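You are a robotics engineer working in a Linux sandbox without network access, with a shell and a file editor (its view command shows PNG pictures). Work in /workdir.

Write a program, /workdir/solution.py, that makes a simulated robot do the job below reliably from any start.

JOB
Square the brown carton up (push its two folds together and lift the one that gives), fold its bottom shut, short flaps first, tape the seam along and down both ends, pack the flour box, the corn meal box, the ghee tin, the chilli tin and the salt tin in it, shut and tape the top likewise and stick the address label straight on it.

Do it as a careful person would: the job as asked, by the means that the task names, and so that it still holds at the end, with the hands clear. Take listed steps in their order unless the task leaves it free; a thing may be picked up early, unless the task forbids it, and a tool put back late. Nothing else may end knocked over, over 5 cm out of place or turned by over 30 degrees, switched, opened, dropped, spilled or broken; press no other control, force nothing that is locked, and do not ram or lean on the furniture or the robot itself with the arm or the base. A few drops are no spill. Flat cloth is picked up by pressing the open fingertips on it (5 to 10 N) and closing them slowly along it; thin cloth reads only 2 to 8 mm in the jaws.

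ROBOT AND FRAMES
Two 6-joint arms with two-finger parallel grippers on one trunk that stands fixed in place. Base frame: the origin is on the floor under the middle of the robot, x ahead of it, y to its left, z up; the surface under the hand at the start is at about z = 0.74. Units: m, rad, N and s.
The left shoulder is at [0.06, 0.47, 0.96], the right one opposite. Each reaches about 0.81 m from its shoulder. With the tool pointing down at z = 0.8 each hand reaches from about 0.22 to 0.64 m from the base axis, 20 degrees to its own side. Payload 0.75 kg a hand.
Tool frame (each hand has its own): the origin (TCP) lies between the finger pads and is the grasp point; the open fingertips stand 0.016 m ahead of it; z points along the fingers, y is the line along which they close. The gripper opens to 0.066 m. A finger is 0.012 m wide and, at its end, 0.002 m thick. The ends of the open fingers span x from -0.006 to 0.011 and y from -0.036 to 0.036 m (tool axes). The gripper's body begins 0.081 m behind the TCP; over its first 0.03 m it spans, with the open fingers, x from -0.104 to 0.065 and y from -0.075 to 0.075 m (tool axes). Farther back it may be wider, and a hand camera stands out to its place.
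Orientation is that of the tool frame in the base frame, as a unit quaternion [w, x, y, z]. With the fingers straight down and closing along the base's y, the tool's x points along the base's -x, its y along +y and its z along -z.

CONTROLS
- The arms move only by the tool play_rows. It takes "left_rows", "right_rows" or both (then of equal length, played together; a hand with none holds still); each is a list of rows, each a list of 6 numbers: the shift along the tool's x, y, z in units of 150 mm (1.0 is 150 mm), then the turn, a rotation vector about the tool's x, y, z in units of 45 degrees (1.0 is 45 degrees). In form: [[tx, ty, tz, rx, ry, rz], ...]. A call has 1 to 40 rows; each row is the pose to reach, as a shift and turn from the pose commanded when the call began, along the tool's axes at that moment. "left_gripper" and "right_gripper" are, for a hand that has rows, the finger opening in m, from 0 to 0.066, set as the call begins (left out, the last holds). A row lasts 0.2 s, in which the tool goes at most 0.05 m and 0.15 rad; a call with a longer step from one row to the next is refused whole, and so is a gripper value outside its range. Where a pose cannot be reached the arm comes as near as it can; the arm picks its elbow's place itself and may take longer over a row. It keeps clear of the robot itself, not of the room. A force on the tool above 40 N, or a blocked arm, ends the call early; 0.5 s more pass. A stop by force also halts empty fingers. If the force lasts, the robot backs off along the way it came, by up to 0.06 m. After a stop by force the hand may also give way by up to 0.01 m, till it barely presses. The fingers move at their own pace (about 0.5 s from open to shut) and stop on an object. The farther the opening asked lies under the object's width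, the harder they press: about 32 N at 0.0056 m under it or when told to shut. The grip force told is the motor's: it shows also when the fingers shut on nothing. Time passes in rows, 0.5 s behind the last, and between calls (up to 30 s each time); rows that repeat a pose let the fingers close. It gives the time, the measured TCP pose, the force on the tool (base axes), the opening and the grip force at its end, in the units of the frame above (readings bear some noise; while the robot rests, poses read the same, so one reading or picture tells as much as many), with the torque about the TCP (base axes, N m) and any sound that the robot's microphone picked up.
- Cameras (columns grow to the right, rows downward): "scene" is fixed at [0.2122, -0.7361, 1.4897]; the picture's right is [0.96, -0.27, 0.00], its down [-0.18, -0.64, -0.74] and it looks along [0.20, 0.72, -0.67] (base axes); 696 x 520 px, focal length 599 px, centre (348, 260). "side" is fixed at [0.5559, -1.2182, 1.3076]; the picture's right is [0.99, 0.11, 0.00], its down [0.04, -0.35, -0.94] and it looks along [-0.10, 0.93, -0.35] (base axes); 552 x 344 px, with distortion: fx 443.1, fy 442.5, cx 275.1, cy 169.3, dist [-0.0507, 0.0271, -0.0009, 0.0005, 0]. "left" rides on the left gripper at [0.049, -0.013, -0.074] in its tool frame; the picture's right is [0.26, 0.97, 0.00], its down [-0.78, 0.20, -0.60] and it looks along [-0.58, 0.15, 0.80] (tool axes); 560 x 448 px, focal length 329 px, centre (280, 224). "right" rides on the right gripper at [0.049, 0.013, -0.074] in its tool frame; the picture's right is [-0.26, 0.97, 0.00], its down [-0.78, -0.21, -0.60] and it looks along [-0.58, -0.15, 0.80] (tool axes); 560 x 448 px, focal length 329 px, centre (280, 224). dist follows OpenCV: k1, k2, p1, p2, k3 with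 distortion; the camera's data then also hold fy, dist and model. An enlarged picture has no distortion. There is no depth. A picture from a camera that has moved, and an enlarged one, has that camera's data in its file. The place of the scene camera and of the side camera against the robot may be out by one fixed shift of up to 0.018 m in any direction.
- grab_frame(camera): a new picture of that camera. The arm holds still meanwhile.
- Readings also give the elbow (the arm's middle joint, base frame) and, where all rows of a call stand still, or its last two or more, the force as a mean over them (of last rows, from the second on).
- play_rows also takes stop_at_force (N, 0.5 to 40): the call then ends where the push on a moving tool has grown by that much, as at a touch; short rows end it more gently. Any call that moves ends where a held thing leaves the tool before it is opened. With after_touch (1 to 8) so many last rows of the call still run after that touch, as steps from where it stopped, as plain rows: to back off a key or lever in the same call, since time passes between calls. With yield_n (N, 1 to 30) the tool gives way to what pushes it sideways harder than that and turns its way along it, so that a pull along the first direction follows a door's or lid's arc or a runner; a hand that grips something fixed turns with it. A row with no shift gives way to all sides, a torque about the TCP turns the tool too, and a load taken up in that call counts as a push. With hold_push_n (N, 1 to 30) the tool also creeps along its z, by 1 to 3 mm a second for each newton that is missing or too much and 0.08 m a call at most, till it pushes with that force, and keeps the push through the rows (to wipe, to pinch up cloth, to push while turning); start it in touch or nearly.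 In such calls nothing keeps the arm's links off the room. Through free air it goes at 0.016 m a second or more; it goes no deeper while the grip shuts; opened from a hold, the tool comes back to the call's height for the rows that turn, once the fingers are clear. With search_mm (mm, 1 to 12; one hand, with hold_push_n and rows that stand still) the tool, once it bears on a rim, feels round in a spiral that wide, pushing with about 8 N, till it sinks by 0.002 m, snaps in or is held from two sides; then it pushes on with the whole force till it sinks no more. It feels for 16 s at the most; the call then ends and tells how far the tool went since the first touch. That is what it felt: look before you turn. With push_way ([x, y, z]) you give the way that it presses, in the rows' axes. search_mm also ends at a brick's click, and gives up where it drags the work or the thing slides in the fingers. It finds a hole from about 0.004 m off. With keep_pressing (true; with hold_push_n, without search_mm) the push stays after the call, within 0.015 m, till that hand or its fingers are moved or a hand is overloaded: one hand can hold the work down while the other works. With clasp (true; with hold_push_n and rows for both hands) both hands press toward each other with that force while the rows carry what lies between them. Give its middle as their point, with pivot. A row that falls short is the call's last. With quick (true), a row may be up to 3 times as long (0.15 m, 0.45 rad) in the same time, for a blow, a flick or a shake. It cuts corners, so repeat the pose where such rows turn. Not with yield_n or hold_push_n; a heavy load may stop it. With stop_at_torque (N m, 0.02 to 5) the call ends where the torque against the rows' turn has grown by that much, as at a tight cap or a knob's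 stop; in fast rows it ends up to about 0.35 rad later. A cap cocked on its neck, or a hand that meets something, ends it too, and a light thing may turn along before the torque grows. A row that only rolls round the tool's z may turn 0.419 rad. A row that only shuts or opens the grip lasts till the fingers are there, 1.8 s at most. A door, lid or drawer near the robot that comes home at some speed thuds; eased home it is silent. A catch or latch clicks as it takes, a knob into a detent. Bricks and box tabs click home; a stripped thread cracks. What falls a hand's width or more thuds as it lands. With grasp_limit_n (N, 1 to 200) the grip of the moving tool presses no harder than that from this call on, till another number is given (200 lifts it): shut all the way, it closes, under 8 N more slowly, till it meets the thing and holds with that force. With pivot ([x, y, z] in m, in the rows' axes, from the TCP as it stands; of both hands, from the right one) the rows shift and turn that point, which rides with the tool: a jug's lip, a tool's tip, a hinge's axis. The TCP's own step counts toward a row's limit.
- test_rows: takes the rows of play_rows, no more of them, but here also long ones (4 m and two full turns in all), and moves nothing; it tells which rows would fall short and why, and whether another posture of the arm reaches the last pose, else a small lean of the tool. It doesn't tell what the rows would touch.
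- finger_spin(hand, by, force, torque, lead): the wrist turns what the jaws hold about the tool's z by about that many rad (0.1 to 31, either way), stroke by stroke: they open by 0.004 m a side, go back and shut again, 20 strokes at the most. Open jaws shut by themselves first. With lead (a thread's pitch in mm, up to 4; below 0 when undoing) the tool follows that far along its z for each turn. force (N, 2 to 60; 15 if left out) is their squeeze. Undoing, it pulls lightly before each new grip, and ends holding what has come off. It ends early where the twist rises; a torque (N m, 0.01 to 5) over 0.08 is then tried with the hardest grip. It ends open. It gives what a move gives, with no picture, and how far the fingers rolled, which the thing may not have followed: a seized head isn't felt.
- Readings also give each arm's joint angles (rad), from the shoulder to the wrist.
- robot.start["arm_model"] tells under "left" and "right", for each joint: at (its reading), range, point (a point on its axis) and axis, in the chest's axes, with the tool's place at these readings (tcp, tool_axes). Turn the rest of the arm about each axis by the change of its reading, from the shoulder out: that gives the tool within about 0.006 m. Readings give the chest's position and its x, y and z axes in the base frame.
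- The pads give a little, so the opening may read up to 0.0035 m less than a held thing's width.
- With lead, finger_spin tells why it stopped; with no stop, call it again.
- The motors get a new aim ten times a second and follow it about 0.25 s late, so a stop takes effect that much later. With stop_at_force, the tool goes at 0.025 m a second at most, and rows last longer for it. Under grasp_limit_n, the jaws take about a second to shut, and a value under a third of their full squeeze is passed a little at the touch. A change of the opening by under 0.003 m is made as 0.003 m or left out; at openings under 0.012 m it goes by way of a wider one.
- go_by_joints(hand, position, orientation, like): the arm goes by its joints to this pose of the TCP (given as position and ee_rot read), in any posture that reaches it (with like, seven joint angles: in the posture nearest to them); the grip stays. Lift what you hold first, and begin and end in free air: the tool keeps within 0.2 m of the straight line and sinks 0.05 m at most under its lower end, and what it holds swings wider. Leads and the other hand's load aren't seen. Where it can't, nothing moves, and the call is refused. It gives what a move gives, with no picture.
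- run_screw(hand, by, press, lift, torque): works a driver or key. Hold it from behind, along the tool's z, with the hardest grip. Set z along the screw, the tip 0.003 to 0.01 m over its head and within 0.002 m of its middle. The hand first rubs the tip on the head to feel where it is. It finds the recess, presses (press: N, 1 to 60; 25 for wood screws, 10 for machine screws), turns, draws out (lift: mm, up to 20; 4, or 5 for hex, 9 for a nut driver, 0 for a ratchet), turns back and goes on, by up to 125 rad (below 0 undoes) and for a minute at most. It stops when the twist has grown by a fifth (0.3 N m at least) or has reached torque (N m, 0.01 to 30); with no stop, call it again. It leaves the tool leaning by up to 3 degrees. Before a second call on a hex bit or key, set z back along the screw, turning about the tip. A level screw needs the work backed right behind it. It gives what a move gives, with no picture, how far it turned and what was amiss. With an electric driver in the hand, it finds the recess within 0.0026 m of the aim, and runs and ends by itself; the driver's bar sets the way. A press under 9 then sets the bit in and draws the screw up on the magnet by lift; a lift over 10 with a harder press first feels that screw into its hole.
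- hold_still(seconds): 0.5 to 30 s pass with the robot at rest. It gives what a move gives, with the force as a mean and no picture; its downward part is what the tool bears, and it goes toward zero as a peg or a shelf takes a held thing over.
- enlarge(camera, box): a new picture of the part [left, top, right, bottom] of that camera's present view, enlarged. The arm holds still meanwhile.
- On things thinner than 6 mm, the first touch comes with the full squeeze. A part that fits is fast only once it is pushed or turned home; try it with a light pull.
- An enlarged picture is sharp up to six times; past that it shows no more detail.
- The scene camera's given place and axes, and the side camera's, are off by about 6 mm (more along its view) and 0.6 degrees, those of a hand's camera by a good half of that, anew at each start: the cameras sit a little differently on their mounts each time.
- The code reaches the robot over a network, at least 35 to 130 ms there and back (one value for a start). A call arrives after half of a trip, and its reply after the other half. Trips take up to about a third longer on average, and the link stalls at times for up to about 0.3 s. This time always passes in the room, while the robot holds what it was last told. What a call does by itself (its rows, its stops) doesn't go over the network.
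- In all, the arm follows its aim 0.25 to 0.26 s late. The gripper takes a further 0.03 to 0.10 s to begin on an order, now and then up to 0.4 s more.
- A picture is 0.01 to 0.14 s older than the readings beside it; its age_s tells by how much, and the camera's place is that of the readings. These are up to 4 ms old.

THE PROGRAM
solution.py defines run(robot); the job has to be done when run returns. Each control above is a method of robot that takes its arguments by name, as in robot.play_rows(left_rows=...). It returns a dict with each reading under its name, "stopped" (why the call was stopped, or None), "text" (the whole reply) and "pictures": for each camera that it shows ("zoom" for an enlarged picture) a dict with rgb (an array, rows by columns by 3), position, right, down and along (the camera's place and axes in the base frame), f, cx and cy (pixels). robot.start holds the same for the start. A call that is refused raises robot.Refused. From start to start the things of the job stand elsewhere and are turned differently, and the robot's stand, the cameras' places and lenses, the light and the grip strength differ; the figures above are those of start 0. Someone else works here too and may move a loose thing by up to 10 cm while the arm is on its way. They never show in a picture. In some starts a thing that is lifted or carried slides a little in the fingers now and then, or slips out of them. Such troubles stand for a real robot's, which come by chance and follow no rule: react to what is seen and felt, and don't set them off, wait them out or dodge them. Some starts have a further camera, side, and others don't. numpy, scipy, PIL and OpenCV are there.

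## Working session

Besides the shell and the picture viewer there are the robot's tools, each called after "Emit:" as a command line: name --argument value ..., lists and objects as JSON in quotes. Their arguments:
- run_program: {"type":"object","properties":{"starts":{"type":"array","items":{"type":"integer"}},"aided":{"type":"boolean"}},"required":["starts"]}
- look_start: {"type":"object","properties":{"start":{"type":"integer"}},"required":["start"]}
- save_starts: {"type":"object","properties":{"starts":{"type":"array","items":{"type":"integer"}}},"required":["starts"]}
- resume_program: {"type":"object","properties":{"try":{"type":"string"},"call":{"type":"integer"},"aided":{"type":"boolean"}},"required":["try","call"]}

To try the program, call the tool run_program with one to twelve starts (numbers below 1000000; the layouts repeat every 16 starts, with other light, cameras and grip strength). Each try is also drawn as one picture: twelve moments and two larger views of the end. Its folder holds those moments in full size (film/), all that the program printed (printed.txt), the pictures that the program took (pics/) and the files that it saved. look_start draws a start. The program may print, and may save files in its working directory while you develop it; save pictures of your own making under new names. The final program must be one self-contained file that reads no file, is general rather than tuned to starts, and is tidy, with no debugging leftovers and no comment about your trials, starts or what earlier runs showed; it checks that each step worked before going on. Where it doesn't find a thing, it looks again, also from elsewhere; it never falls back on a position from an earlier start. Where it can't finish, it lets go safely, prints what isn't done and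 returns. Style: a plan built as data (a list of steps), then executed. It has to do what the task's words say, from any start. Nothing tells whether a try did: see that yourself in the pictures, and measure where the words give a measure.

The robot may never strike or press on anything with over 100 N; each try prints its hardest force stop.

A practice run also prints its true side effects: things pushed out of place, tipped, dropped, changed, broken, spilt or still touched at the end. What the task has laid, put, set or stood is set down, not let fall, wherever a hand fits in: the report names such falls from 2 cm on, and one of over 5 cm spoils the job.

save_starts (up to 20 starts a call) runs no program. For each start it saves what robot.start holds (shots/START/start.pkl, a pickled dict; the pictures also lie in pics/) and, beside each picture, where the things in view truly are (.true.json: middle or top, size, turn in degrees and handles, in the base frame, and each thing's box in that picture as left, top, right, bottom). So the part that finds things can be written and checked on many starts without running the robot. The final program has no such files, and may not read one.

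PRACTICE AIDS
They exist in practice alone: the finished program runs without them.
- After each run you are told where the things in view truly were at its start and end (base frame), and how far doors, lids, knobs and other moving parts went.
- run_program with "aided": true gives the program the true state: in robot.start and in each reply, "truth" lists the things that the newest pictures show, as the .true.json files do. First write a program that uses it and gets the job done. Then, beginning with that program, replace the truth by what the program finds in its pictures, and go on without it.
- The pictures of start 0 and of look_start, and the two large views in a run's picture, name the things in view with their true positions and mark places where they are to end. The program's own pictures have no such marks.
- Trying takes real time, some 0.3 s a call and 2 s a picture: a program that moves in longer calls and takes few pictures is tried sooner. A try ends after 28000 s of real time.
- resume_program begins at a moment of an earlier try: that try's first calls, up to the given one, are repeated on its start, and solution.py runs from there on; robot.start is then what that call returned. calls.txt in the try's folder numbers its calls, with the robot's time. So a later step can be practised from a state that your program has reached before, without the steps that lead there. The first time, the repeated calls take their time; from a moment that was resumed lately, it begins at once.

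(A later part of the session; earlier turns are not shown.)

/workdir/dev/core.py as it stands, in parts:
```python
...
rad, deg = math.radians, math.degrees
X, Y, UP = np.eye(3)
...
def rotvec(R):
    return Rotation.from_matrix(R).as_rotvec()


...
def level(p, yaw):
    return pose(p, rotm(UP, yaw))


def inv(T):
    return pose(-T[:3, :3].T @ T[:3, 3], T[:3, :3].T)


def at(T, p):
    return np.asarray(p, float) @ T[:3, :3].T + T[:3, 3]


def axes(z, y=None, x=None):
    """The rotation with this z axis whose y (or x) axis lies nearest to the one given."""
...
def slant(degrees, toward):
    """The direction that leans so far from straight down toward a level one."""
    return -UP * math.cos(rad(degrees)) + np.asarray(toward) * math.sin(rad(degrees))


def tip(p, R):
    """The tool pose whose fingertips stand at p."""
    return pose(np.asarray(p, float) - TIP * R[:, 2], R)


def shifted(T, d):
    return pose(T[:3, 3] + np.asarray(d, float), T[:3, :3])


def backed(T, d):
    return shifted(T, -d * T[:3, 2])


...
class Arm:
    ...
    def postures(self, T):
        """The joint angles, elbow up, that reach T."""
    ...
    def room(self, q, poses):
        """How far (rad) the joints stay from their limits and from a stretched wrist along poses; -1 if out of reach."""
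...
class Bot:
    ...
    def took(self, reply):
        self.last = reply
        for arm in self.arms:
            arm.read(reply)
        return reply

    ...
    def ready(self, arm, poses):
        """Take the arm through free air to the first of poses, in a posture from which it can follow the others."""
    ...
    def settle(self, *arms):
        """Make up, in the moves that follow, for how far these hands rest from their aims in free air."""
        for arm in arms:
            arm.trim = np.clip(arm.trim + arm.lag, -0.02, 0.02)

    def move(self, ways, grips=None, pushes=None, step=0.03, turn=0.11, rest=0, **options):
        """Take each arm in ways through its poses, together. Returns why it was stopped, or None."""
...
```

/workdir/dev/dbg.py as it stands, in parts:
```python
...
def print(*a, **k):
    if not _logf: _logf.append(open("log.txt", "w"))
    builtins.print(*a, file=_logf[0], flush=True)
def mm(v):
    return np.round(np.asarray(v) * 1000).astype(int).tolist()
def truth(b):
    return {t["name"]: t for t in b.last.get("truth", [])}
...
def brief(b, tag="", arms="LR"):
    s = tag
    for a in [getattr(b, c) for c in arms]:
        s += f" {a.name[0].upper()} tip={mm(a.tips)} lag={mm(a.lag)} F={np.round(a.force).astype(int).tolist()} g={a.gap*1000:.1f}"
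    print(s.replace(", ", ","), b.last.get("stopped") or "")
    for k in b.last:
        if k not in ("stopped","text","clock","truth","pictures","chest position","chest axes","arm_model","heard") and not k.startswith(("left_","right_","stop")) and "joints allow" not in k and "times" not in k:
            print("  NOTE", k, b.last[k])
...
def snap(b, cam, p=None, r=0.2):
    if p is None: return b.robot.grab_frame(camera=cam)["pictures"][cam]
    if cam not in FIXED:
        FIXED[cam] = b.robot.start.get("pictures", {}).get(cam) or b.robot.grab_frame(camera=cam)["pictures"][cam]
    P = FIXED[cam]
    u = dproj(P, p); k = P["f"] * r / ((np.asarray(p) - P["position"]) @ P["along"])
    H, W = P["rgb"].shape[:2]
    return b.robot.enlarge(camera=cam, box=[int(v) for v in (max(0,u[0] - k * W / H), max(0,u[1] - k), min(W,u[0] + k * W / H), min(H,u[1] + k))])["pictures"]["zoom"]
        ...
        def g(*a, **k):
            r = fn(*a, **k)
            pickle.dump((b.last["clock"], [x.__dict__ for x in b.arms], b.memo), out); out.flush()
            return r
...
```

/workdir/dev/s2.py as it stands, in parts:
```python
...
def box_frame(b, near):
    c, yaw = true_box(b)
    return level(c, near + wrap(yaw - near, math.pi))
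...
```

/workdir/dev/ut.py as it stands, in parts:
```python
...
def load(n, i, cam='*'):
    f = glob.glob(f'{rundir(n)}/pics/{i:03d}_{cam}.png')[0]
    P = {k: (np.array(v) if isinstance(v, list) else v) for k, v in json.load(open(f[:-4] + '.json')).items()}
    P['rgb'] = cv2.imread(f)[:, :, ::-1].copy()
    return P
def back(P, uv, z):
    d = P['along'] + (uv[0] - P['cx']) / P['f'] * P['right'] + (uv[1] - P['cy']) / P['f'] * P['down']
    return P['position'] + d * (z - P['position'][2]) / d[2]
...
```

```bash
cd /workdir/dev; ./lg 250; ls /workdir/runs/$(ls /workdir/runs | tail -1)/pics | head -30; python3 mont.py l -c 3 -s 0.9 'pics/*_zoom.png' 'pics/*_right.png'
```

```text
resumed at 747.8 747.8
1 [np.float64(0.21), np.float64(0.21)] [ 0.4384 -0.8988  0.    ]
-1 [np.float64(0.21), np.float64(0.21)] [-0.4384  0.8988 -0.    ]
at R tip=[366,-407,841] lag=[35,19,-26] F=[-2,-1,9] g=29.8 
  NOTE right hand out of reach, approached as far as the arm can row 1 (row 1: the arm would meet the robot's body; short by 0.011 m and 0.0 rad)
    label [438, -370, 815] -64.0 0 [0.814, 0.816] in hand [-2, 0, 101]
shut R tip=[367,-407,841] lag=[34,19,-26] F=[-2,0,8] g=0.0 
    label [438, -370, 815] -64.0 0 [0.814, 0.816] in hand [-3, 0, 100]
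lift R tip=[367,-407,841] lag=[26,15,-6] F=[-3,0,3] g=0.0 
  NOTE right hand out of reach, approached as far as the arm can row 1 (row 1: the arm would meet the robot's body; short by 0.008 m and 0.017 rad)
    label [438, -370, 815] -64.0 0 [0.814, 0.816] in hand [-3, 0, 101]
up R tip=[353,-409,937] lag=[30,12,-2] F=[-1,0,-10] g=0.0 
    label [438, -370, 815] -64.0 0 [0.814, 0.816] in hand [2, 87, 142]
487_right.json
487_right.png
488_side.json
488_side.png
489_zoom.json
489_zoom.png
491_zoom.json
491_zoom.png
493_zoom.json
493_zoom.png
495_zoom.json
495_zoom.png
496_right.json
496_right.png
/workdir/runs/079_start8 6 (806, 1512, 3)
```

View /tmp/m.png

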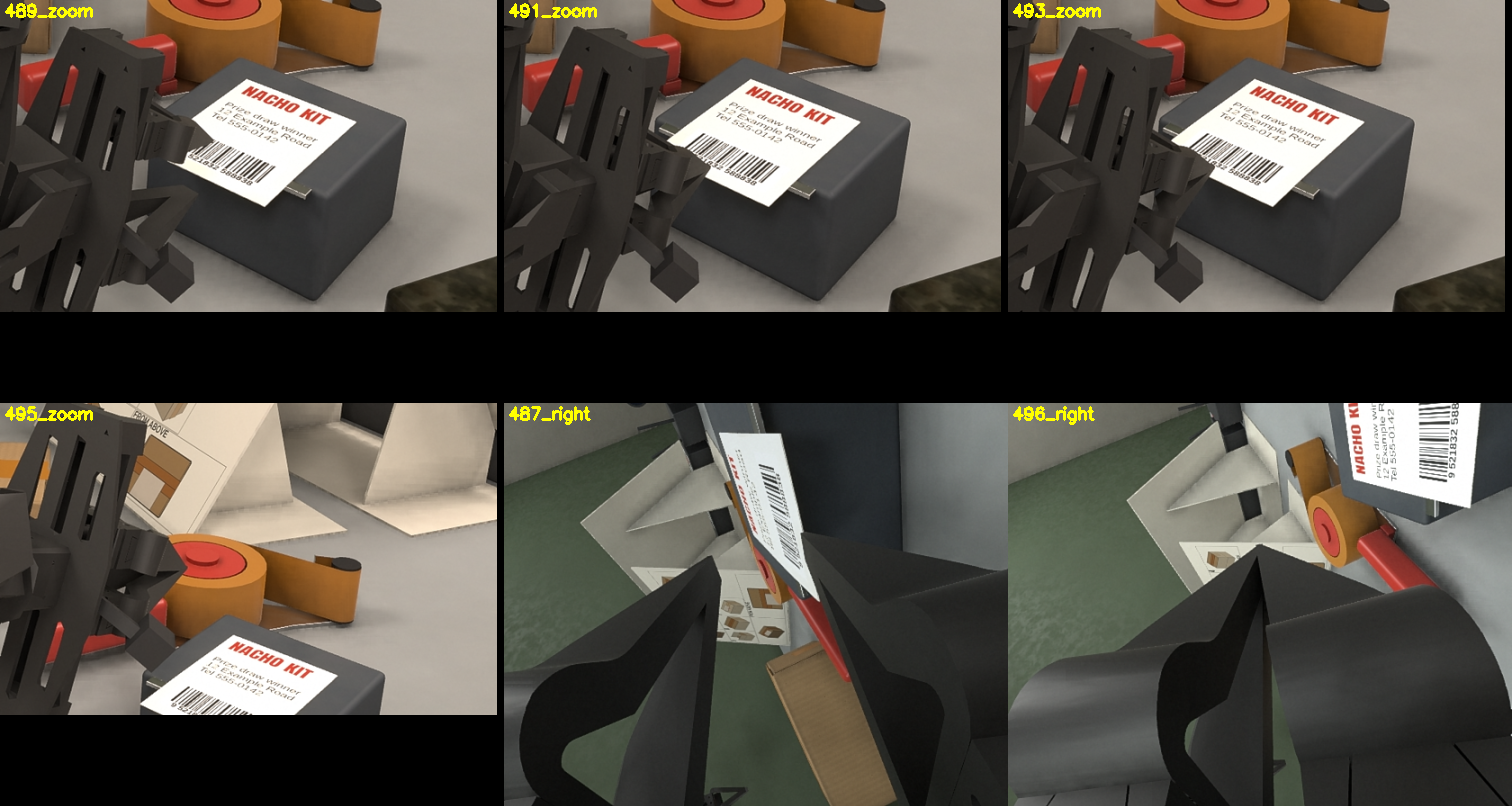

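Emit:
resume_program --try "068_start8" --call 413 --aided true

```text
start 8: the program ran to its end; ended at 765 s after 15 calls; force stops 0; side effects: kit chilli was dropped, not set down; chilli tin was let fall 7 cm into its place; picture: runs/080_start8/film.png
truly, at the start (base frame, m): brown carton middle [0.438, 0.176, 0.742], turned -90.0 degrees; flour box middle [0.456, 0.448, 0.761], turned -35.0 degrees; brown carton inside top [0.394, 0.176, 0.818], turned -90.0 degrees; corn meal box middle [0.575, 0.519, 0.761], turned 24.0 degrees; ghee tin middle [0.298, 0.356, 0.761], turned -72.0 degrees; chilli tin middle [0.446, 0.635, 0.758], turned -171.0 degrees; salt tin middle [0.28, 0.47, 0.758], turned 159.0 degrees; address label middle [0.438, -0.37, 0.815], turned -64.0 degrees; brown carton back bottom flap middle [0.35, 0.026, 0.751], turned to 0.0 degrees (shut 90.0, open 0.0); brown carton right bottom flap middle [0.354, -0.004, 0.744], turned to -0.0 degrees (shut 90.0, open 0.0); brown carton front bottom flap middle [0.349, 0.176, 0.742], turned to 0.0 degrees (shut 90.0, open 0.0); brown carton back wall middle [0.439, 0.026, 0.751], turned to 178.0 degrees (shut 90.0, open 0.0); brown carton left bottom flap middle [0.353, 0.206, 0.748], turned to 0.0 degrees (shut 90.0, open 0.0); brown carton right wall middle [0.439, -0.004, 0.744], turned to 2.0 degrees (shut 90.0, open 0.0); brown carton left wall middle [0.438, 0.206, 0.748], turned to 2.0 degrees (shut 90.0, open 0.0); brown carton back top flap middle [0.527, 0.026, 0.751], turned to 0.0 degrees (shut 90.0, open 0.0)
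truly, at the end (base frame, m): brown carton middle [0.327, -0.059, 0.792], turned 153.0 degrees; chilli tin middle [0.447, 0.622, 0.758], turned -164.0 degrees; address label middle [0.438, -0.37, 0.815], turned -64.0 degrees; label feeder middle [0.461, -0.359, 0.777], turned -64.0 degrees; brown carton back top flap middle [0.375, 0.046, 0.843], turned to 90.3 degrees (shut 90.0, open 0.0); brown carton right top flap middle [0.299, 0.043, 0.839], turned to 90.0 degrees (shut 90.0, open 0.0); brown carton back wall middle [0.392, 0.08, 0.792], turned to 92.2 degrees (shut 90.0, open 0.0); red tape gun middle [0.509, -0.173, 0.769], turned 3.0 degrees; brown carton right wall middle [0.265, 0.059, 0.792], turned to 87.8 degrees (shut 90.0, open 0.0); brown carton front top flap middle [0.345, -0.025, 0.843], turned to 90.2 degrees (shut 90.0, open 0.0); brown carton left top flap middle [0.42, -0.022, 0.839], turned to 90.0 degrees (shut 90.0, open 0.0); brown carton left wall middle [0.455, -0.038, 0.792], turned to 87.8 degrees (shut 90.0, open 0.0)
truly, parts that move: brown carton back bottom flap turns from 90 (shut) to 0 (open) degrees: 0 at the start, 0 to 0 on the way, 0 at the end; brown carton right bottom flap turns from 90 (shut) to 0 (open) degrees: -0 at the start, -0 to -0 on the way, -0 at the end; brown carton front bottom flap turns from 90 (shut) to 0 (open) degrees: 0 at the start, 0 to 90 on the way, 90 at the end; brown carton back wall turns from 90 (shut) to 0 (open) degrees: 178 at the start, 92.2 to 178 on the way, 92.2 at the end; brown carton left bottom flap turns from 90 (shut) to 0 (open) degrees: 0 at the start, 0 to 0 on the way, 0 at the end; brown carton right wall turns from 90 (shut) to 0 (open) degrees: 2 at the start, 2 to 87.8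 on the way, 87.8 at the end; brown carton left wall turns from 90 (shut) to 0 (open) degrees: 2 at the start, 2 to 87.8 on the way, 87.8 at the end; brown carton back top flap turns from 90 (shut) to 0 (open) degrees: 0 at the start, 0 to 90.3 on the way, 90.3 at the end
```

```bash
cd /workdir/dev; ./lg 250; python3 mont.py l -c 3 -s 0.9 'pics/*_zoom.png' 'pics/*_right.png'
```

```text
resumed at 747.8 747.8
1 [(np.float64(0.27), [-0.5, 0.7, 1.9, -2.2, -1.5, -1.1]), (np.float64(0.53), [-0.5, 0.7, 1.9, 1.0, 1.5, 2.1])] [0.9998 0.0175 0.    ]
-1 [(np.float64(0.27), [-0.5, 0.7, 1.9, -2.2, -1.5, 2.1]), (np.float64(0.53), [-0.5, 0.7, 1.9, 1.0, 1.5, -1.1])] [-0.9998 -0.0175 -0.    ]
      STOPPED stopped (right hand): the arm was blocked (hand on something outside); the commanded pose  756.1
      STOPPED stopped in row 3 (right hand): the arm was blocked; the commanded pose is now the measured 757.2
      STOPPED stopped in row 5 (right hand): the arm was blocked (hand on something outside); the comman 758.6
at R tip=[419,-440,878] lag=[0,0,0] F=[-4,1,6] g=29.8 stopped in row 5 (right hand): the arm was blocked (hand on something outside); the commanded pose is now the measured one
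  NOTE the right wrist leant on something, up to 45 N 
  NOTE hardest press of base, trunk or arm so far 45 N
    label [438, -370, 815] -64.0 0 [0.814, 0.816] in hand [15, 34, 105]
shut R tip=[419,-440,878] lag=[0,0,0] F=[0,1,-1] g=0.0 
  NOTE the right wrist leant on something, up to 12 N 
  NOTE hardest press of base, trunk or arm so far 45 N
    label [438, -370, 815] -64.0 0 [0.814, 0.816] in hand [16, 34, 105]
      STOPPED stopped in row 8 (right hand): the arm was blocked (hand on something outside); the comman 762.7
lift R tip=[427,-441,877] lag=[0,0,0] F=[1,-1,9] g=0.0 stopped in row 8 (right hand): the arm was blocked (hand on something outside); the commanded pose is now the measured one
  NOTE the right wrist leant on something, up to 46 N 
  NOTE hardest press of base, trunk or arm so far 45 N
    label [438, -370, 815] -64.0 0 [0.814, 0.816] in hand [3, 30, 105]
up R tip=[395,-418,938] lag=[-2,1,-3] F=[10,-5,-6] g=0.0 
  NOTE the right wrist leant on something, up to 16 N 
  NOTE hardest press of base, trunk or arm so far 45 N
    label [438, -370, 815] -64.0 0 [0.814, 0.816] in hand [41, 100, 104]
/workdir/runs/080_start8 6 (806, 1512, 3)
```

View /tmp/m.png

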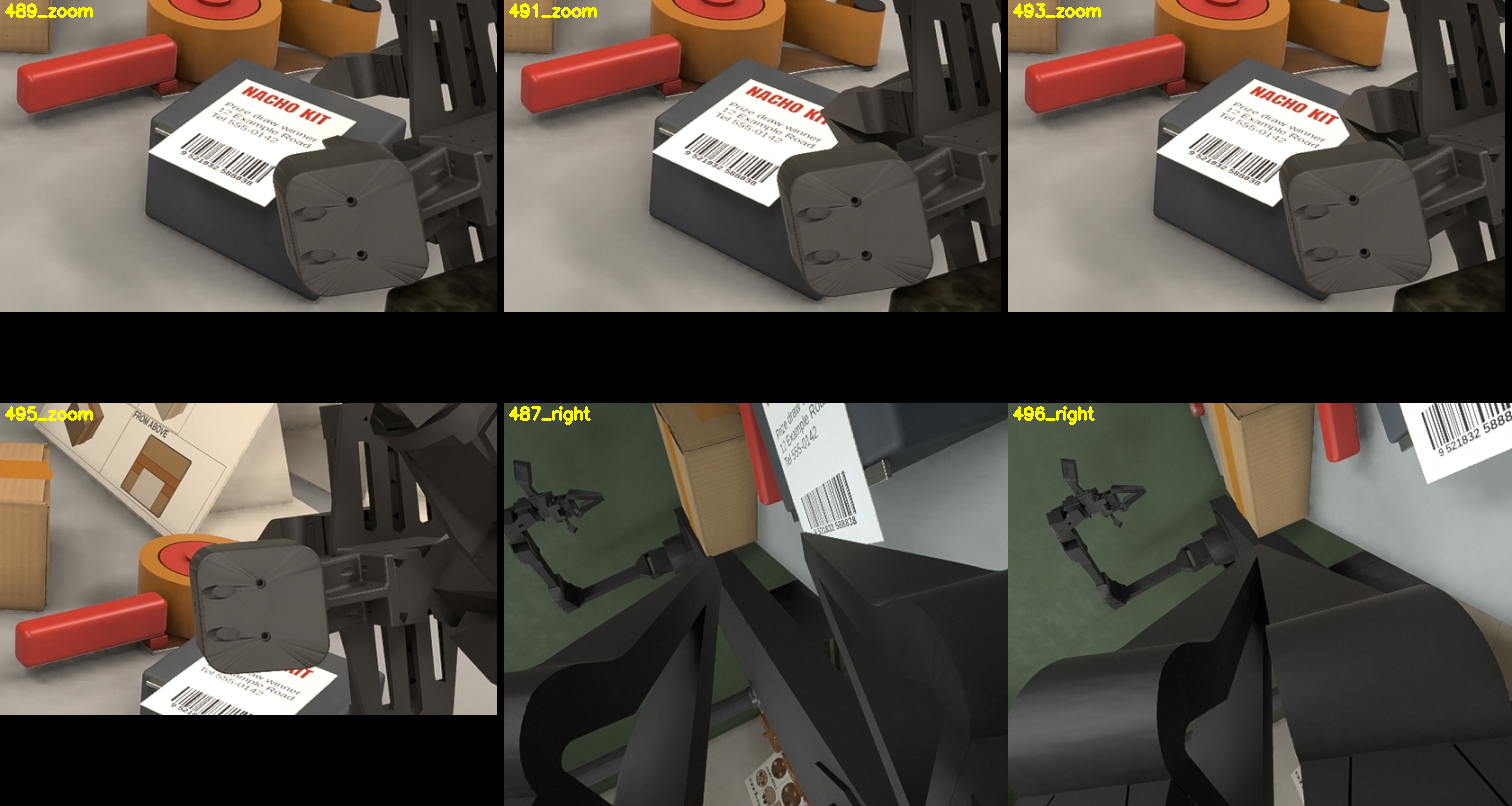

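```bash
cd /workdir/dev; cat ut.py; cat topv.py | head -40; ls /workdir/shots/8/pics; python3 - <<'EOF'
import cv2,glob,numpy as np
ims=[]
for k in (8,2,3,12,14,0):
    f=glob.glob(f'/workdir/shots/{k}/pics/*scene.png')[0]
    im=cv2.imread(f); im=cv2.resize(im,(560,418)); cv2.putText(im,str(k),(5,25),0,0.8,(0,255,255),2); ims.append(im)
cv2.imwrite('/tmp/m.png',np.vstack([np.hstack(ims[:3]),np.hstack(ims[3:])]))
EOF
```

```text
import json, glob, cv2, numpy as np, pickle, os
def rundir(n):
    runs = sorted(glob.glob('/workdir/runs/*'))
    return runs[n] if n < 0 else glob.glob(f'/workdir/runs/{n:03d}_*')[0]
def load(n, i, cam='*'):
    f = glob.glob(f'{rundir(n)}/pics/{i:03d}_{cam}.png')[0]
    P = {k: (np.array(v) if isinstance(v, list) else v) for k, v in json.load(open(f[:-4] + '.json')).items()}
    P['rgb'] = cv2.imread(f)[:, :, ::-1].copy()
    return P
def back(P, uv, z):
    d = P['along'] + (uv[0] - P['cx']) / P['f'] * P['right'] + (uv[1] - P['cy']) / P['f'] * P['down']
    return P['position'] + d * (z - P['position'][2]) / d[2]
def ortho(P, o, ex, ey, w, h, res):
    u, v = np.meshgrid(np.arange(-w / 2, w / 2, res), np.arange(h / 2, -h / 2, -res))
    d = np.asarray(o) + u[..., None] * np.asarray(ex) + v[..., None] * np.asarray(ey) - P['position']
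    z = d @ P['along']
    return cv2.remap(P['rgb'], (P['cx'] + P['f'] * (d @ P['right']) / z).astype('f4'), (P['cy'] + P['f'] * (d @ P['down']) / z).astype('f4'), cv2.INTER_CUBIC)
def grid(im, w, h, res, step=0.01):
    im = im.copy(); o = im.copy()
    for k in range(-int(w / 2 / step), int(w / 2 / step) + 1):
        x = int((k * step + w / 2) / res); cv2.line(o, (x, 0), (x, im.shape[0]), (0, 255, 255) if k % 5 else (255, 255, 0), 1)
        if k % 5 == 0: cv2.putText(im, f'{k*step*1000:.0f}', (x + 2, 12), 0, 0.4, (255, 255, 255), 1)
    for k in range(-int(h / 2 / step), int(h / 2 / step) + 1):
        y = int((h / 2 - k * step) / res); cv2.line(o, (0, y), (im.shape[1], y), (0, 255, 255) if k % 5 else (255, 255, 0), 1)
        if k % 5 == 0: cv2.putText(im, f'{k*step*1000:.0f}', (2, y - 2), 0, 0.4, (255, 255, 255), 1)
    return cv2.addWeighted(im, 0.75, o, 0.25, 0)
def save(im, f='/tmp/m.png'):
    cv2.imwrite(f, im[:, :, ::-1] if im.ndim == 3 else im)
from ut import *
import math
ims=[]
for i in range(16):
    s=pickle.load(open(f'../shots/{i}/start.pkl','rb'))
    P={k:(np.array(v) if isinstance(v,list) else v) for k,v in s['pictures']['scene'].items()}
    res=0.003; o=np.array([0.5,0.1,0.74])
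    im=ortho(P,o,[0,-1,0],[1,0,0],1.5,0.85,res)
    px=lambda p:(int((0.75-(p[1]-o[1]))/res),int((0.425-(p[0]-o[0]))/res))
    for x in np.arange(0.1,0.91,0.1): cv2.line(im,px((x,0.85)),px((x,-0.65)),(255,255,0) if abs(x-.4)<.01 else (90,90,90),1)
    for y in np.arange(-0.6,0.81,0.2): cv2.line(im,px((0.1,y)),px((0.92,y)),(255,255,0) if abs(y)<.01 else (90,90,90),1)
    T={}
    for f in glob.glob(f'../shots/{i}/pics/*.true.json'):
        for t in json.load(open(f))['things']: T[t['name']]=t
    for n,t in T.items():
        if 'size' in t and 'centre' in t:
            c=np.array(t['centre'][:2]); a=math.radians(t['yaw']); ex=np.array([math.cos(a),math.sin(a)]); ey=np.array([-ex[1],ex[0]]); w,h=t['size'][:2]
            if n=='brown carton': c=c+0.075*ex; w,h=0.36,0.255
            if 'tin' in n: cv2.circle(im,px(c),int(w/2/res),(0,255,0),1)
            else: cv2.polylines(im,[np.array([px(c+sx*w/2*ex+sy*h/2*ey) for sx,sy in((1,1),(1,-1),(-1,-1),(-1,1))])],True,(0,255,0),1)
    cv2.putText(im,str(i),(5,20),0,0.7,(255,255,0),2); ims.append(im)
save(np.vstack([np.hstack(ims[r*4:r*4+4]) for r in range(4)]))
000_left.json
000_left.png
000_left.true.json
000_right.json
000_right.png
000_right.true.json
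000_scene.json
000_scene.png
000_scene.true.json
000_side.json
000_side.png
000_side.true.json
```

View /tmp/m.png

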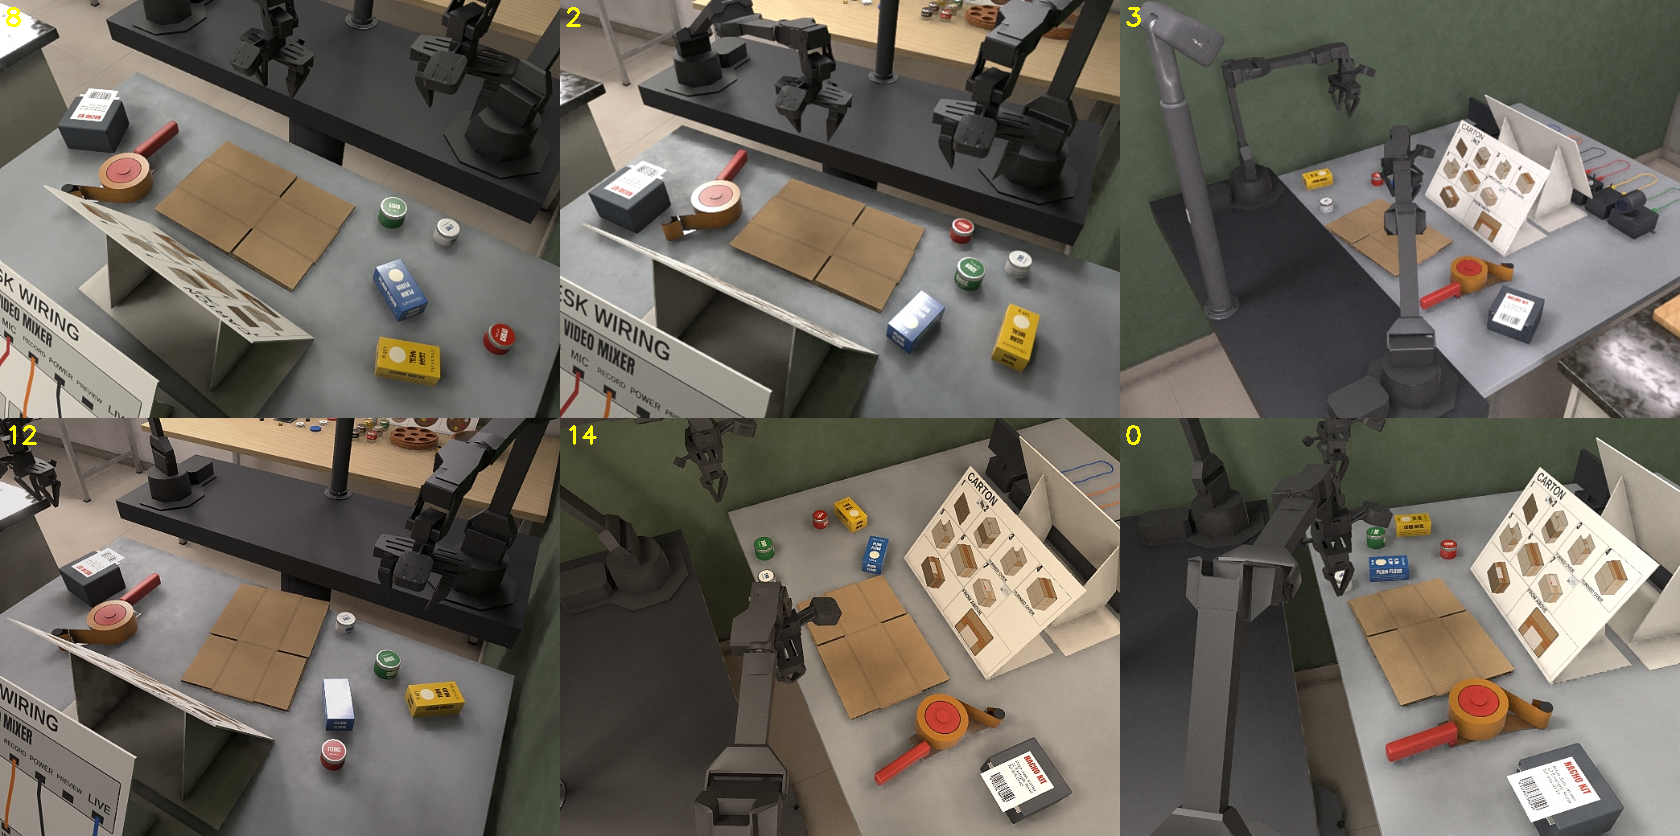

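```bash
cd /workdir/dev; python3 - <<'EOF'
import cv2,glob,numpy as np,json
for k in range(16):
    T={}
    for f in glob.glob(f'../shots/{k}/pics/*.true.json'):
        for t in json.load(open(f))['things']: T[t['name']]=t
    l=T.get('address label'); g=T.get('red tape gun')
    print(k, l and (l['centre'][:2], l['yaw']+90), g and (g['centre'][:2], g['yaw']), len(glob.glob(f'../shots/{k}/pics/*side.png')))
a=cv2.imread('/workdir/shots/8/pics/000_scene.png'); b=cv2.imread('/workdir/shots/8/pics/000_side.png')
b=cv2.resize(b,None,fx=1.5,fy=1.5)
M=np.zeros((max(a.shape[0],b.shape[0]),a.shape[1]+b.shape[1],3),np.uint8); M[:a.shape[0],:a.shape[1]]=a; M[:b.shape[0],a.shape[1]:]=b
cv2.imwrite('/tmp/m.png',M); print(a.shape,b.shape)
EOF
```

```text
0 ([0.528, -0.42], 2.0) None 1
1 ([0.534, -0.435], -22.0) None 1
2 ([0.475, -0.31], 0.0) ([0.384, -0.151], 10.0) 1
3 ([0.431, -0.408], 29.0) ([0.424, -0.199], 0.0) 1
4 ([0.575, -0.36], 0.0) None 1
5 ([0.575, -0.41], 0.0) None 1
6 ([0.644, -0.371], -6.0) None 1
7 ([0.422, -0.469], 23.0) None 1
8 ([0.438, -0.37], 26.0) None 1
9 ([0.62, -0.43], -22.0) None 1
10 ([0.539, -0.428], 10.0) None 1
11 ([0.637, -0.327], 5.0) None 1
12 ([0.428, -0.421], -10.0) ([0.515, -0.269], -1.0) 1
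13 ([0.602, -0.427], -23.0) None 1
14 ([0.625, -0.31], 0.0) ([0.534, -0.151], 10.0) 1
15 ([0.491, -0.431], 3.0) None 1
(520, 696, 3) (516, 828, 3)
```

View /tmp/m.png

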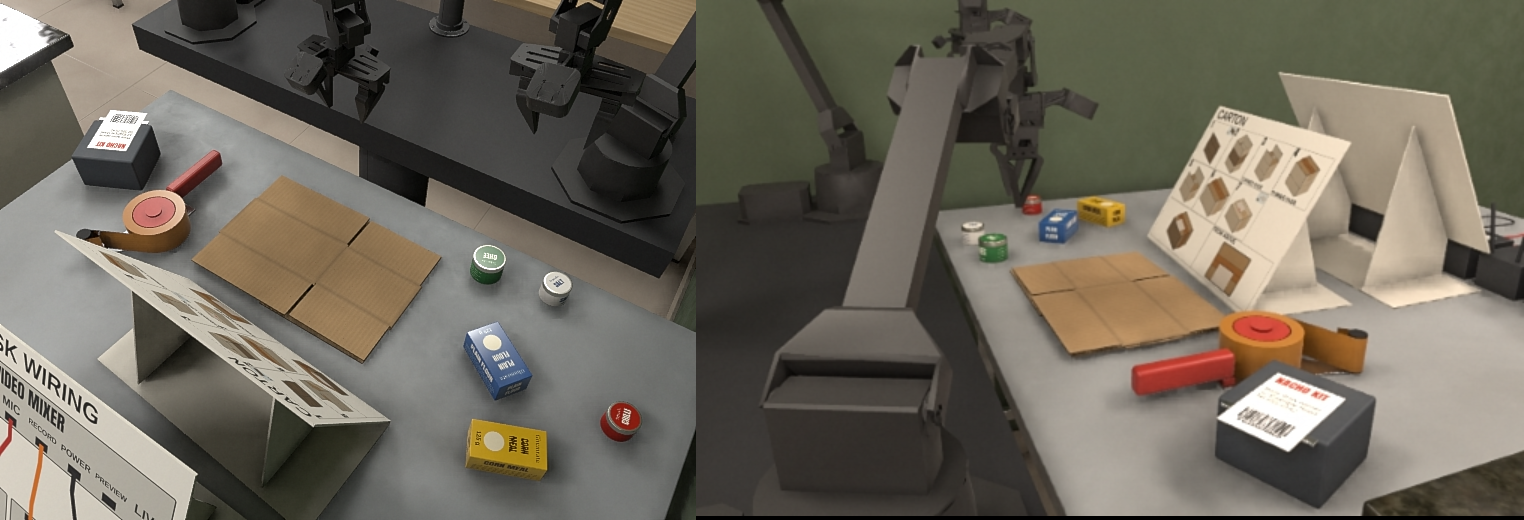

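```bash
cd /workdir/dev; python3 - <<'EOF'
from ut import *
s=pickle.load(open('../shots/8/start.pkl','rb'))
def ray(P,uv):
    P={k:(np.array(v) if isinstance(v,list) else v) for k,v in P.items()}
    d=P['along']+(uv[0]-P['cx'])/P['f']*P['right']+(uv[1]-P['cy'])/P['f']*P['down']
    return P['position'],d/np.linalg.norm(d)
A=ray(s['pictures']['scene'],(72,33)); B=ray(s['pictures']['side'],((1365-696)/1.5,502/1.5))
M=sum(np.eye(3)-np.outer(d,d) for o,d in (A,B)); v=sum((np.eye(3)-np.outer(d,d))@o for o,d in (A,B))
p=np.linalg.solve(M,v); print(p,[np.linalg.norm(np.cross(p-o,d)) for o,d in (A,B)])
P={k:(np.array(v) if isinstance(v,list) else v) for k,v in s['pictures']['scene'].items()}
print(back(P,(0,75),p[2]), back(P,(172,92),0.74), back(P,(0,212),0.74))
EOF
```

```text
[ 0.32015451 -0.58625822  0.91728841] [np.float64(0.006397587696575682), np.float64(0.006397587696575687)]
[ 0.49186189 -0.57433149  0.91728841] [ 0.1879005  -0.47849724  0.74      ] [ 0.65335195 -0.47627217  0.74      ]
```

```bash
cd /workdir/dev; cat > e38.py <<'EOF'
RESUME = 80
def lab(b, tag):
    t = truth(b).get("address label")
    brief(b, tag, "R")
    if t: print("    label", mm(t["centre"]), t["yaw"], t["tilt"], t["foot_top_z"], "in hand", mm(at(inv(b.R.T), t["centre"])))
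def trow(b, arm, Ts):
    steps = [inv(arm.cmd) @ T for T in Ts]
    r = b.robot.test_rows(**{arm.name + "_rows": [np.r_[D[:3, 3] / 0.15, rotvec(D[:3, :3]) / (math.pi / 4)].tolist() for D in steps]})
    return r
def main(b):
    L, R = b.L, b.R
    b.took(b.robot.hold_still(seconds=0.5))
    b.ready(L, [L.park])
    F = level([0.438, -0.37, 0.815], rad(26))
    H = tip([-0.057 + 0.014, 0, -0.002], axes(slant(50, X), y=-UP))
    b.ready(R, [shifted(F @ H, 0.10 * UP), shifted(F @ H, -0.03 * F[:3, 0]), F @ H])
    for Fk in (F, level([0.422, -0.469, 0.815], rad(23)), level([0.428, -0.421, 0.815], rad(-10))):
        for t in (40, 50, 60):
            Hk = tip([-0.057 + 0.014, 0, -0.002], axes(slant(t, X), y=-UP))
            r = trow(b, R, [shifted(Fk @ Hk, 0.1 * UP), Fk @ Hk, backed(Fk @ Hk, 0.03)])
            print(t, mm(Fk[:3, 3]), r["text"][:400].replace("\n", " | "))
    print({k: v for k, v in r.items() if k != "text"})
    b.move({R: backed(F @ H, 0.03)}, grips={R: 0.035}); b.settle(R)
    b.move({R: F @ H}, step=0.01); lab(b, "at"); snap(b, "right"); snap(b, "side", [0.42, -0.38, 0.82], 0.09)
    b.move({}, grips={R: 0}, rest=4); lab(b, "shut"); snap(b, "side", [0.42, -0.38, 0.82], 0.09)
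    b.move({R: shifted(F @ H, 0.03 * UP + 0.005 * F[:3, 0])}, step=0.005); lab(b, "lift"); snap(b, "side", [0.42, -0.38, 0.82], 0.09)
    b.move({R: shifted(F @ H, 0.12 * UP + 0.02 * F[:3, 0])}, step=0.01); lab(b, "up"); snap(b, "side", [0.42, -0.38, 0.90], 0.11); snap(b, "right")
EOF
./mk.sh core.py dbg.py s1.py s2.py s3.py s4.py s5.py e38.py
```

```text
(no output)
```

Emit:
resume_program --try "080_start8" --call 413 --aided true

```text
start 8: the program ran to its end; ended at 762 s after 24 calls; force stops 0; side effects: kit label is still touched; kit chilli was dropped, not set down; chilli tin was let fall 7 cm into its place; picture: runs/081_start8/film.png
truly, at the start (base frame, m): brown carton middle [0.438, 0.176, 0.742], turned -90.0 degrees; flour box middle [0.456, 0.448, 0.761], turned -35.0 degrees; brown carton inside top [0.394, 0.176, 0.818], turned -90.0 degrees; corn meal box middle [0.575, 0.519, 0.761], turned 24.0 degrees; ghee tin middle [0.298, 0.356, 0.761], turned -72.0 degrees; chilli tin middle [0.446, 0.635, 0.758], turned -171.0 degrees; salt tin middle [0.28, 0.47, 0.758], turned 159.0 degrees; address label middle [0.438, -0.37, 0.815], turned -64.0 degrees; brown carton back bottom flap middle [0.35, 0.026, 0.751], turned to 0.0 degrees (shut 90.0, open 0.0); brown carton right bottom flap middle [0.354, -0.004, 0.744], turned to -0.0 degrees (shut 90.0, open 0.0); brown carton front bottom flap middle [0.349, 0.176, 0.742], turned to 0.0 degrees (shut 90.0, open 0.0); brown carton back wall middle [0.439, 0.026, 0.751], turned to 178.0 degrees (shut 90.0, open 0.0); brown carton left bottom flap middle [0.353, 0.206, 0.748], turned to 0.0 degrees (shut 90.0, open 0.0); brown carton right wall middle [0.439,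 -0.004, 0.744], turned to 2.0 degrees (shut 90.0, open 0.0); brown carton left wall middle [0.438, 0.206, 0.748], turned to 2.0 degrees (shut 90.0, open 0.0); brown carton back top flap middle [0.527, 0.026, 0.751], turned to 0.0 degrees (shut 90.0, open 0.0)
truly, at the end (base frame, m): brown carton middle [0.327, -0.059, 0.792], turned 153.0 degrees; chilli tin middle [0.447, 0.622, 0.758], turned -164.0 degrees; address label middle [0.439, -0.367, 0.9], turned -67.0 degrees; brown carton right top flap middle [0.299, 0.043, 0.839], turned to 90.0 degrees (shut 90.0, open 0.0); brown carton right wall middle [0.265, 0.059, 0.792], turned to 87.8 degrees (shut 90.0, open 0.0); label feeder middle [0.461, -0.359, 0.777], turned -64.0 degrees; brown carton back top flap middle [0.375, 0.046, 0.843], turned to 90.3 degrees (shut 90.0, open 0.0); brown carton front top flap middle [0.345, -0.025, 0.843], turned to 90.2 degrees (shut 90.0, open 0.0); brown carton back wall middle [0.392, 0.08, 0.792], turned to 92.2 degrees (shut 90.0, open 0.0); brown carton left top flap middle [0.42, -0.022, 0.839], turned to 90.0 degrees (shut 90.0, open 0.0); brown carton front bottom flap middle [0.345, -0.025, 0.742], turned to 90.0 degrees (shut 90.0, open 0.0); red tape gun middle [0.509, -0.173, 0.769], turned 3.0 degrees; brown carton left wall middle [0.455, -0.038, 0.792], turned to 87.8 degrees (shut 90.0, open 0.0)
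truly, parts that move: brown carton back bottom flap turns from 90 (shut) to 0 (open) degrees: 0 at the start, 0 to 0 on the way, 0 at the end; brown carton right bottom flap turns from 90 (shut) to 0 (open) degrees: -0 at the start, -0 to -0 on the way, -0 at the end; brown carton front bottom flap turns from 90 (shut) to 0 (open) degrees: 0 at the start, 0 to 90 on the way, 90 at the end; brown carton back wall turns from 90 (shut) to 0 (open) degrees: 178 at the start, 92.2 to 178 on the way, 92.2 at the end; brown carton left bottom flap turns from 90 (shut) to 0 (open) degrees: 0 at the start, 0 to 0 on the way, 0 at the end; brown carton right wall turns from 90 (shut) to 0 (open) degrees: 2 at the start, 2 to 87.8 on the way, 87.8 at the end; brown carton left wall turns from 90 (shut) to 0 (open) degrees: 2 at the start, 2 to 87.8 on the way, 87.8 at the end; brown carton back top flap turns from 90 (shut) to 0 (open) degrees: 0 at the start, 0 to 90.3 on the way, 90.3 at the end
```

```bash
cd /workdir/dev; ./lg 450; python3 mont.py l -c 3 -s 0.9 'pics/*_zoom.png' 'pics/*_right.png'
```

```text
resumed at 752.2 747.8
40 [438, -370, 815] every row is in reach
50 [438, -370, 815] every row is in reach
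60 [438, -370, 815] every row is in reach
40 [422, -469, 815] every row is in reach
50 [422, -469, 815] every row is in reach
60 [422, -469, 815] every row is in reach
40 [428, -421, 815] right hand would fall short: row 1, 2 (row 1: the arm can't take that pose from this posture; short by 0.014 m and 0.419 rad; another posture of the arm reaches the last pose)
50 [428, -421, 815] right hand would fall short: row 1 (row 1: the arm can't take that pose from this posture; short by 0.014 m and 0.384 rad; another posture of the arm reaches the last pose)
60 [428, -421, 815] every row is in reach
{'stopped': None, 'every row is in reach': '', 'truth': [{'name': 'brown carton', 'centre': [0.327, -0.059, 0.792], 'size': [0.21, 0.101, 0.004], 'yaw': 153.0, 'tilt': 90, 'foot_top_z': [0.742, 0.843]}, {'name': 'chilli tin', 'centre': [0.447, 0.622, 0.758], 'size': [0.046, 0.046, 0.036], 'yaw': -164.0, 'tilt': 0, 'foot_top_z': [0.74, 0.776]}, {'name': 'address label', 'centre': [0.438, -0.37, 0.815], 'size': [0.076, 0.114, 0.0], 'yaw': -64.0, 't
at R tip=[399,-390,812] lag=[0,1,1] F=[-6,-1,6] g=35.0 
    label [438, -370, 815] -64.0 0 [0.814, 0.816] in hand [-1, -30, 48]
shut R tip=[401,-389,816] lag=[-2,0,-3] F=[-13,-2,13] g=6.8 
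    label [440, -370, 818] -65.0 0 [0.815, 0.822] in hand [1, -29, 48]
lift R tip=[405,-388,841] lag=[-1,1,2] F=[0,-2,-10] g=0.0 
    label [441, -371, 834] -67.0 18 [0.815, 0.853] in hand [1, -21, 51]
up R tip=[417,-381,930] lag=[1,1,3] F=[0,-1,-5] g=0.0 
    label [439, -367, 899] -67.0 51 [0.855, 0.944] in hand [-3, 7, 56]
/workdir/runs/081_start8 6 (806, 1512, 3)
```

View /tmp/m.png

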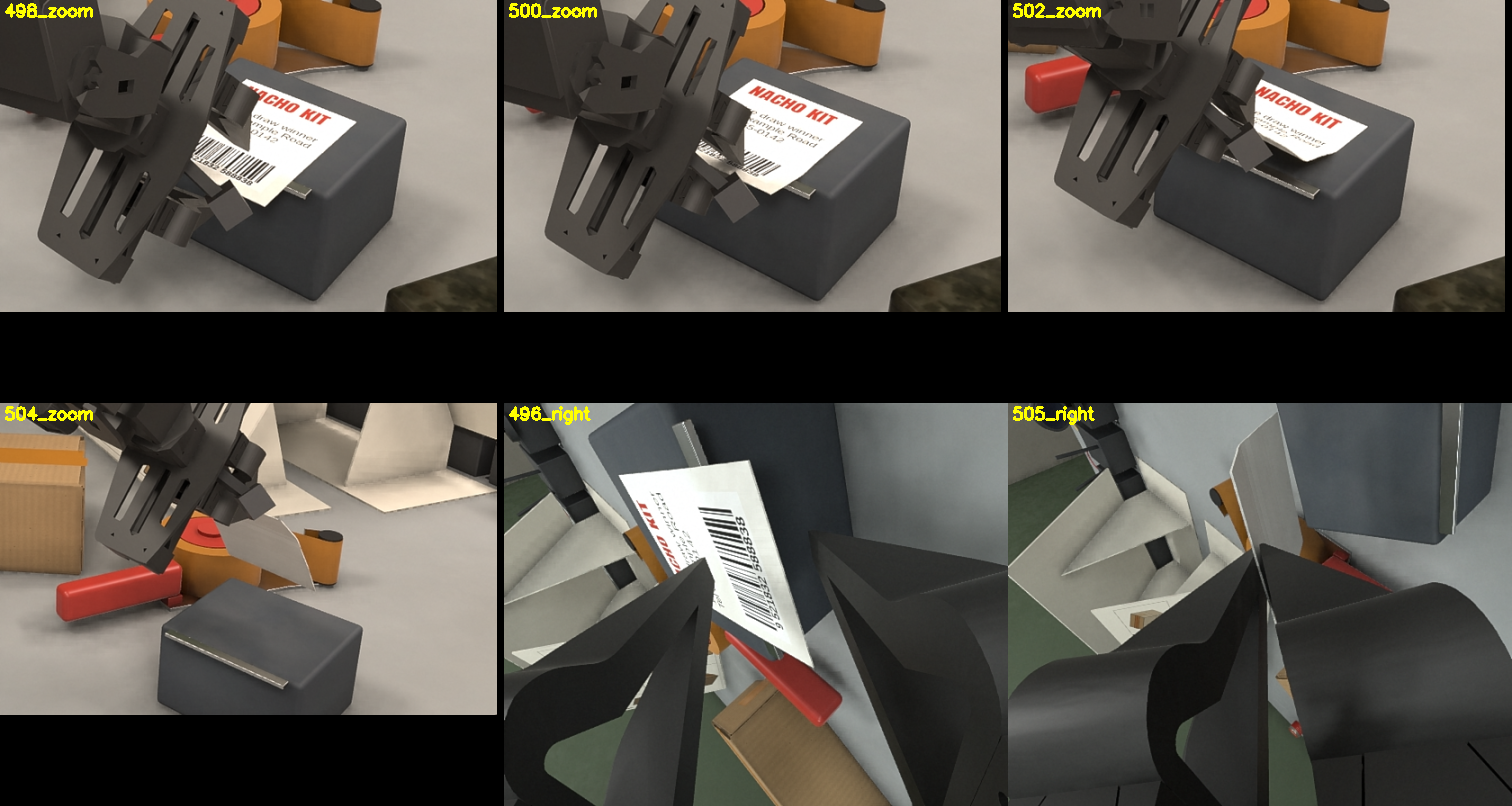

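```bash
cd /workdir/dev; cat > e39.py <<'EOF'
RESUME = 80
def lab(b, tag, B=None):
    t = truth(b).get("address label")
    brief(b, tag, "R")
    if t: print("    label", mm(t["centre"] if B is None else at(inv(B), t["centre"])), t["yaw"], t["tilt"], t["foot_top_z"], "in hand", mm(at(inv(b.R.T), t["centre"])))
def main(b):
    L, R = b.L, b.R
    b.took(b.robot.hold_still(seconds=0.5))
    b.ready(L, [L.park])
    B = box_frame(b, rad(150)); top = 0.105
    F = level([0.438, -0.37, 0.815], rad(26))
    H = tip([-0.057 + 0.010, 0, 0.0], axes(slant(52, X), y=-UP))
    b.ready(R, [shifted(F @ H, 0.10 * UP), shifted(F @ H, -0.03 * F[:3, 0]), F @ H])
    b.move({R: backed(F @ H, 0.03)}, grips={R: 0.035}); b.settle(R)
    b.move({R: F @ H}, step=0.01); lab(b, "at")
    b.move({}, grips={R: 0}, rest=4); lab(b, "shut")
    b.move({R: shifted(F @ H, 0.03 * UP + 0.005 * F[:3, 0])}, step=0.005); lab(b, "lift")
    b.move({R: shifted(F @ H, 0.16 * UP + 0.02 * F[:3, 0])}, step=0.01); lab(b, "up")
    s0 = 0.02; far = s0 + 0.057
    def hand(a, lean=48, z=0.0):
        return B @ tip([far - 0.104 * math.cos(rad(a)), 0.034, top + 0.104 * math.sin(rad(a)) + z], axes(slant(lean, X), y=-UP))
    way = [hand(50, z=0.05), hand(50), hand(25), hand(0, z=0.004)]
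    R.trim = np.zeros(3)
    print(R.room(R.q_aim, way), [(round(R.room(q, way), 2), np.round(q, 1).tolist()) for q in R.postures(way[0])], np.round(R.q, 1))
    b.ready(R, way)
    look = lambda: snap(b, "side", at(B, [0, 0.03, top + 0.03]), 0.11)
    b.move({R: hand(50, z=0.02)}); b.settle(R); lab(b, "over", B); look()
    for a in (50, 38, 25, 12):
        b.move({R: hand(a)}, step=0.008); lab(b, a, B)
        if a in (38,): look()
    b.move({R: hand(0, z=0.004)}, pushes={R: -2 * UP}, step=0.008); lab(b, 0, B); look()
    b.move({R: shifted(R.aim, 0.002 * UP)}, grips={R: 0.012}, rest=2); lab(b, "open", B); look()
    b.move({R: shifted(R.aim, -0.03 * B[:3, 0] + 0.006 * UP)}, step=0.006); lab(b, "back", B); look()
    b.move({R: shifted(R.aim, -0.02 * B[:3, 0] + 0.06 * UP)}); lab(b, "off", B); look()
EOF
./mk.sh core.py dbg.py s1.py s2.py s3.py s4.py s5.py e39.py
```

```text
(no output)
```

Emit:
resume_program --try "080_start8" --call 413 --aided true

```text
start 8: the program ran to its end; ended at 762 s after 10 calls; force stops 0; side effects: kit label is still touched; kit chilli was dropped, not set down; chilli tin was let fall 7 cm into its place; picture: runs/082_start8/film.png
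truly, at the start (base frame, m): brown carton middle [0.438, 0.176, 0.742], turned -90.0 degrees; flour box middle [0.456, 0.448, 0.761], turned -35.0 degrees; brown carton inside top [0.394, 0.176, 0.818], turned -90.0 degrees; corn meal box middle [0.575, 0.519, 0.761], turned 24.0 degrees; ghee tin middle [0.298, 0.356, 0.761], turned -72.0 degrees; chilli tin middle [0.446, 0.635, 0.758], turned -171.0 degrees; salt tin middle [0.28, 0.47, 0.758], turned 159.0 degrees; address label middle [0.438, -0.37, 0.815], turned -64.0 degrees; brown carton back bottom flap middle [0.35, 0.026, 0.751], turned to 0.0 degrees (shut 90.0, open 0.0); brown carton right bottom flap middle [0.354, -0.004, 0.744], turned to -0.0 degrees (shut 90.0, open 0.0); brown carton front bottom flap middle [0.349, 0.176, 0.742], turned to 0.0 degrees (shut 90.0, open 0.0); brown carton back wall middle [0.439, 0.026, 0.751], turned to 178.0 degrees (shut 90.0, open 0.0); brown carton left bottom flap middle [0.353, 0.206, 0.748], turned to 0.0 degrees (shut 90.0, open 0.0); brown carton right wall middle [0.439, -0.004, 0.744], turned to 2.0 degrees (shut 90.0, open 0.0); brown carton left wall middle [0.438, 0.206, 0.748], turned to 2.0 degrees (shut 90.0, open 0.0); brown carton back top flap middle [0.527, 0.026, 0.751], turned to 0.0 degrees (shut 90.0, open 0.0)
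truly, at the end (base frame, m): brown carton middle [0.327, -0.059, 0.792], turned 153.0 degrees; chilli tin middle [0.447, 0.622, 0.758], turned -164.0 degrees; address label middle [0.438, -0.367, 0.941], turned -66.0 degrees; brown carton right top flap middle [0.299, 0.043, 0.839], turned to 90.0 degrees (shut 90.0, open 0.0); brown carton right wall middle [0.265, 0.059, 0.792], turned to 87.8 degrees (shut 90.0, open 0.0); label feeder middle [0.461, -0.359, 0.777], turned -64.0 degrees; brown carton back top flap middle [0.375, 0.046, 0.843], turned to 90.3 degrees (shut 90.0, open 0.0); brown carton front top flap middle [0.345, -0.025, 0.843], turned to 90.2 degrees (shut 90.0, open 0.0); brown carton back wall middle [0.392, 0.08, 0.792], turned to 92.2 degrees (shut 90.0, open 0.0); brown carton left top flap middle [0.42, -0.022, 0.839], turned to 90.0 degrees (shut 90.0, open 0.0); brown carton front bottom flap middle [0.345, -0.025, 0.742], turned to 90.0 degrees (shut 90.0, open 0.0); red tape gun middle [0.509, -0.173, 0.769], turned 3.0 degrees; brown carton left wall middle [0.455, -0.038, 0.792], turned to 87.8 degrees (shut 90.0, open 0.0)
truly, parts that move: brown carton back bottom flap turns from 90 (shut) to 0 (open) degrees: 0 at the start, 0 to 0 on the way, 0 at the end; brown carton right bottom flap turns from 90 (shut) to 0 (open) degrees: -0 at the start, -0 to -0 on the way, -0 at the end; brown carton front bottom flap turns from 90 (shut) to 0 (open) degrees: 0 at the start, 0 to 90 on the way, 90 at the end; brown carton back wall turns from 90 (shut) to 0 (open) degrees: 178 at the start, 92.2 to 178 on the way, 92.2 at the end; brown carton left bottom flap turns from 90 (shut) to 0 (open) degrees: 0 at the start, 0 to 0 on the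 way, 0 at the end; brown carton right wall turns from 90 (shut) to 0 (open) degrees: 2 at the start, 2 to 87.8 on the way, 87.8 at the end; brown carton left wall turns from 90 (shut) to 0 (open) degrees: 2 at the start, 2 to 87.8 on the way, 87.8 at the end; brown carton back top flap turns from 90 (shut) to 0 (open) degrees: 0 at the start, 0 to 90.3 on the way, 90.3 at the end
EXC                                  ^^^^^^^^^^^^^^^^^^^^^^^^^^^
           ~~~~~~~~~~~~^^
Refused: it found no way there; nothing moved
```

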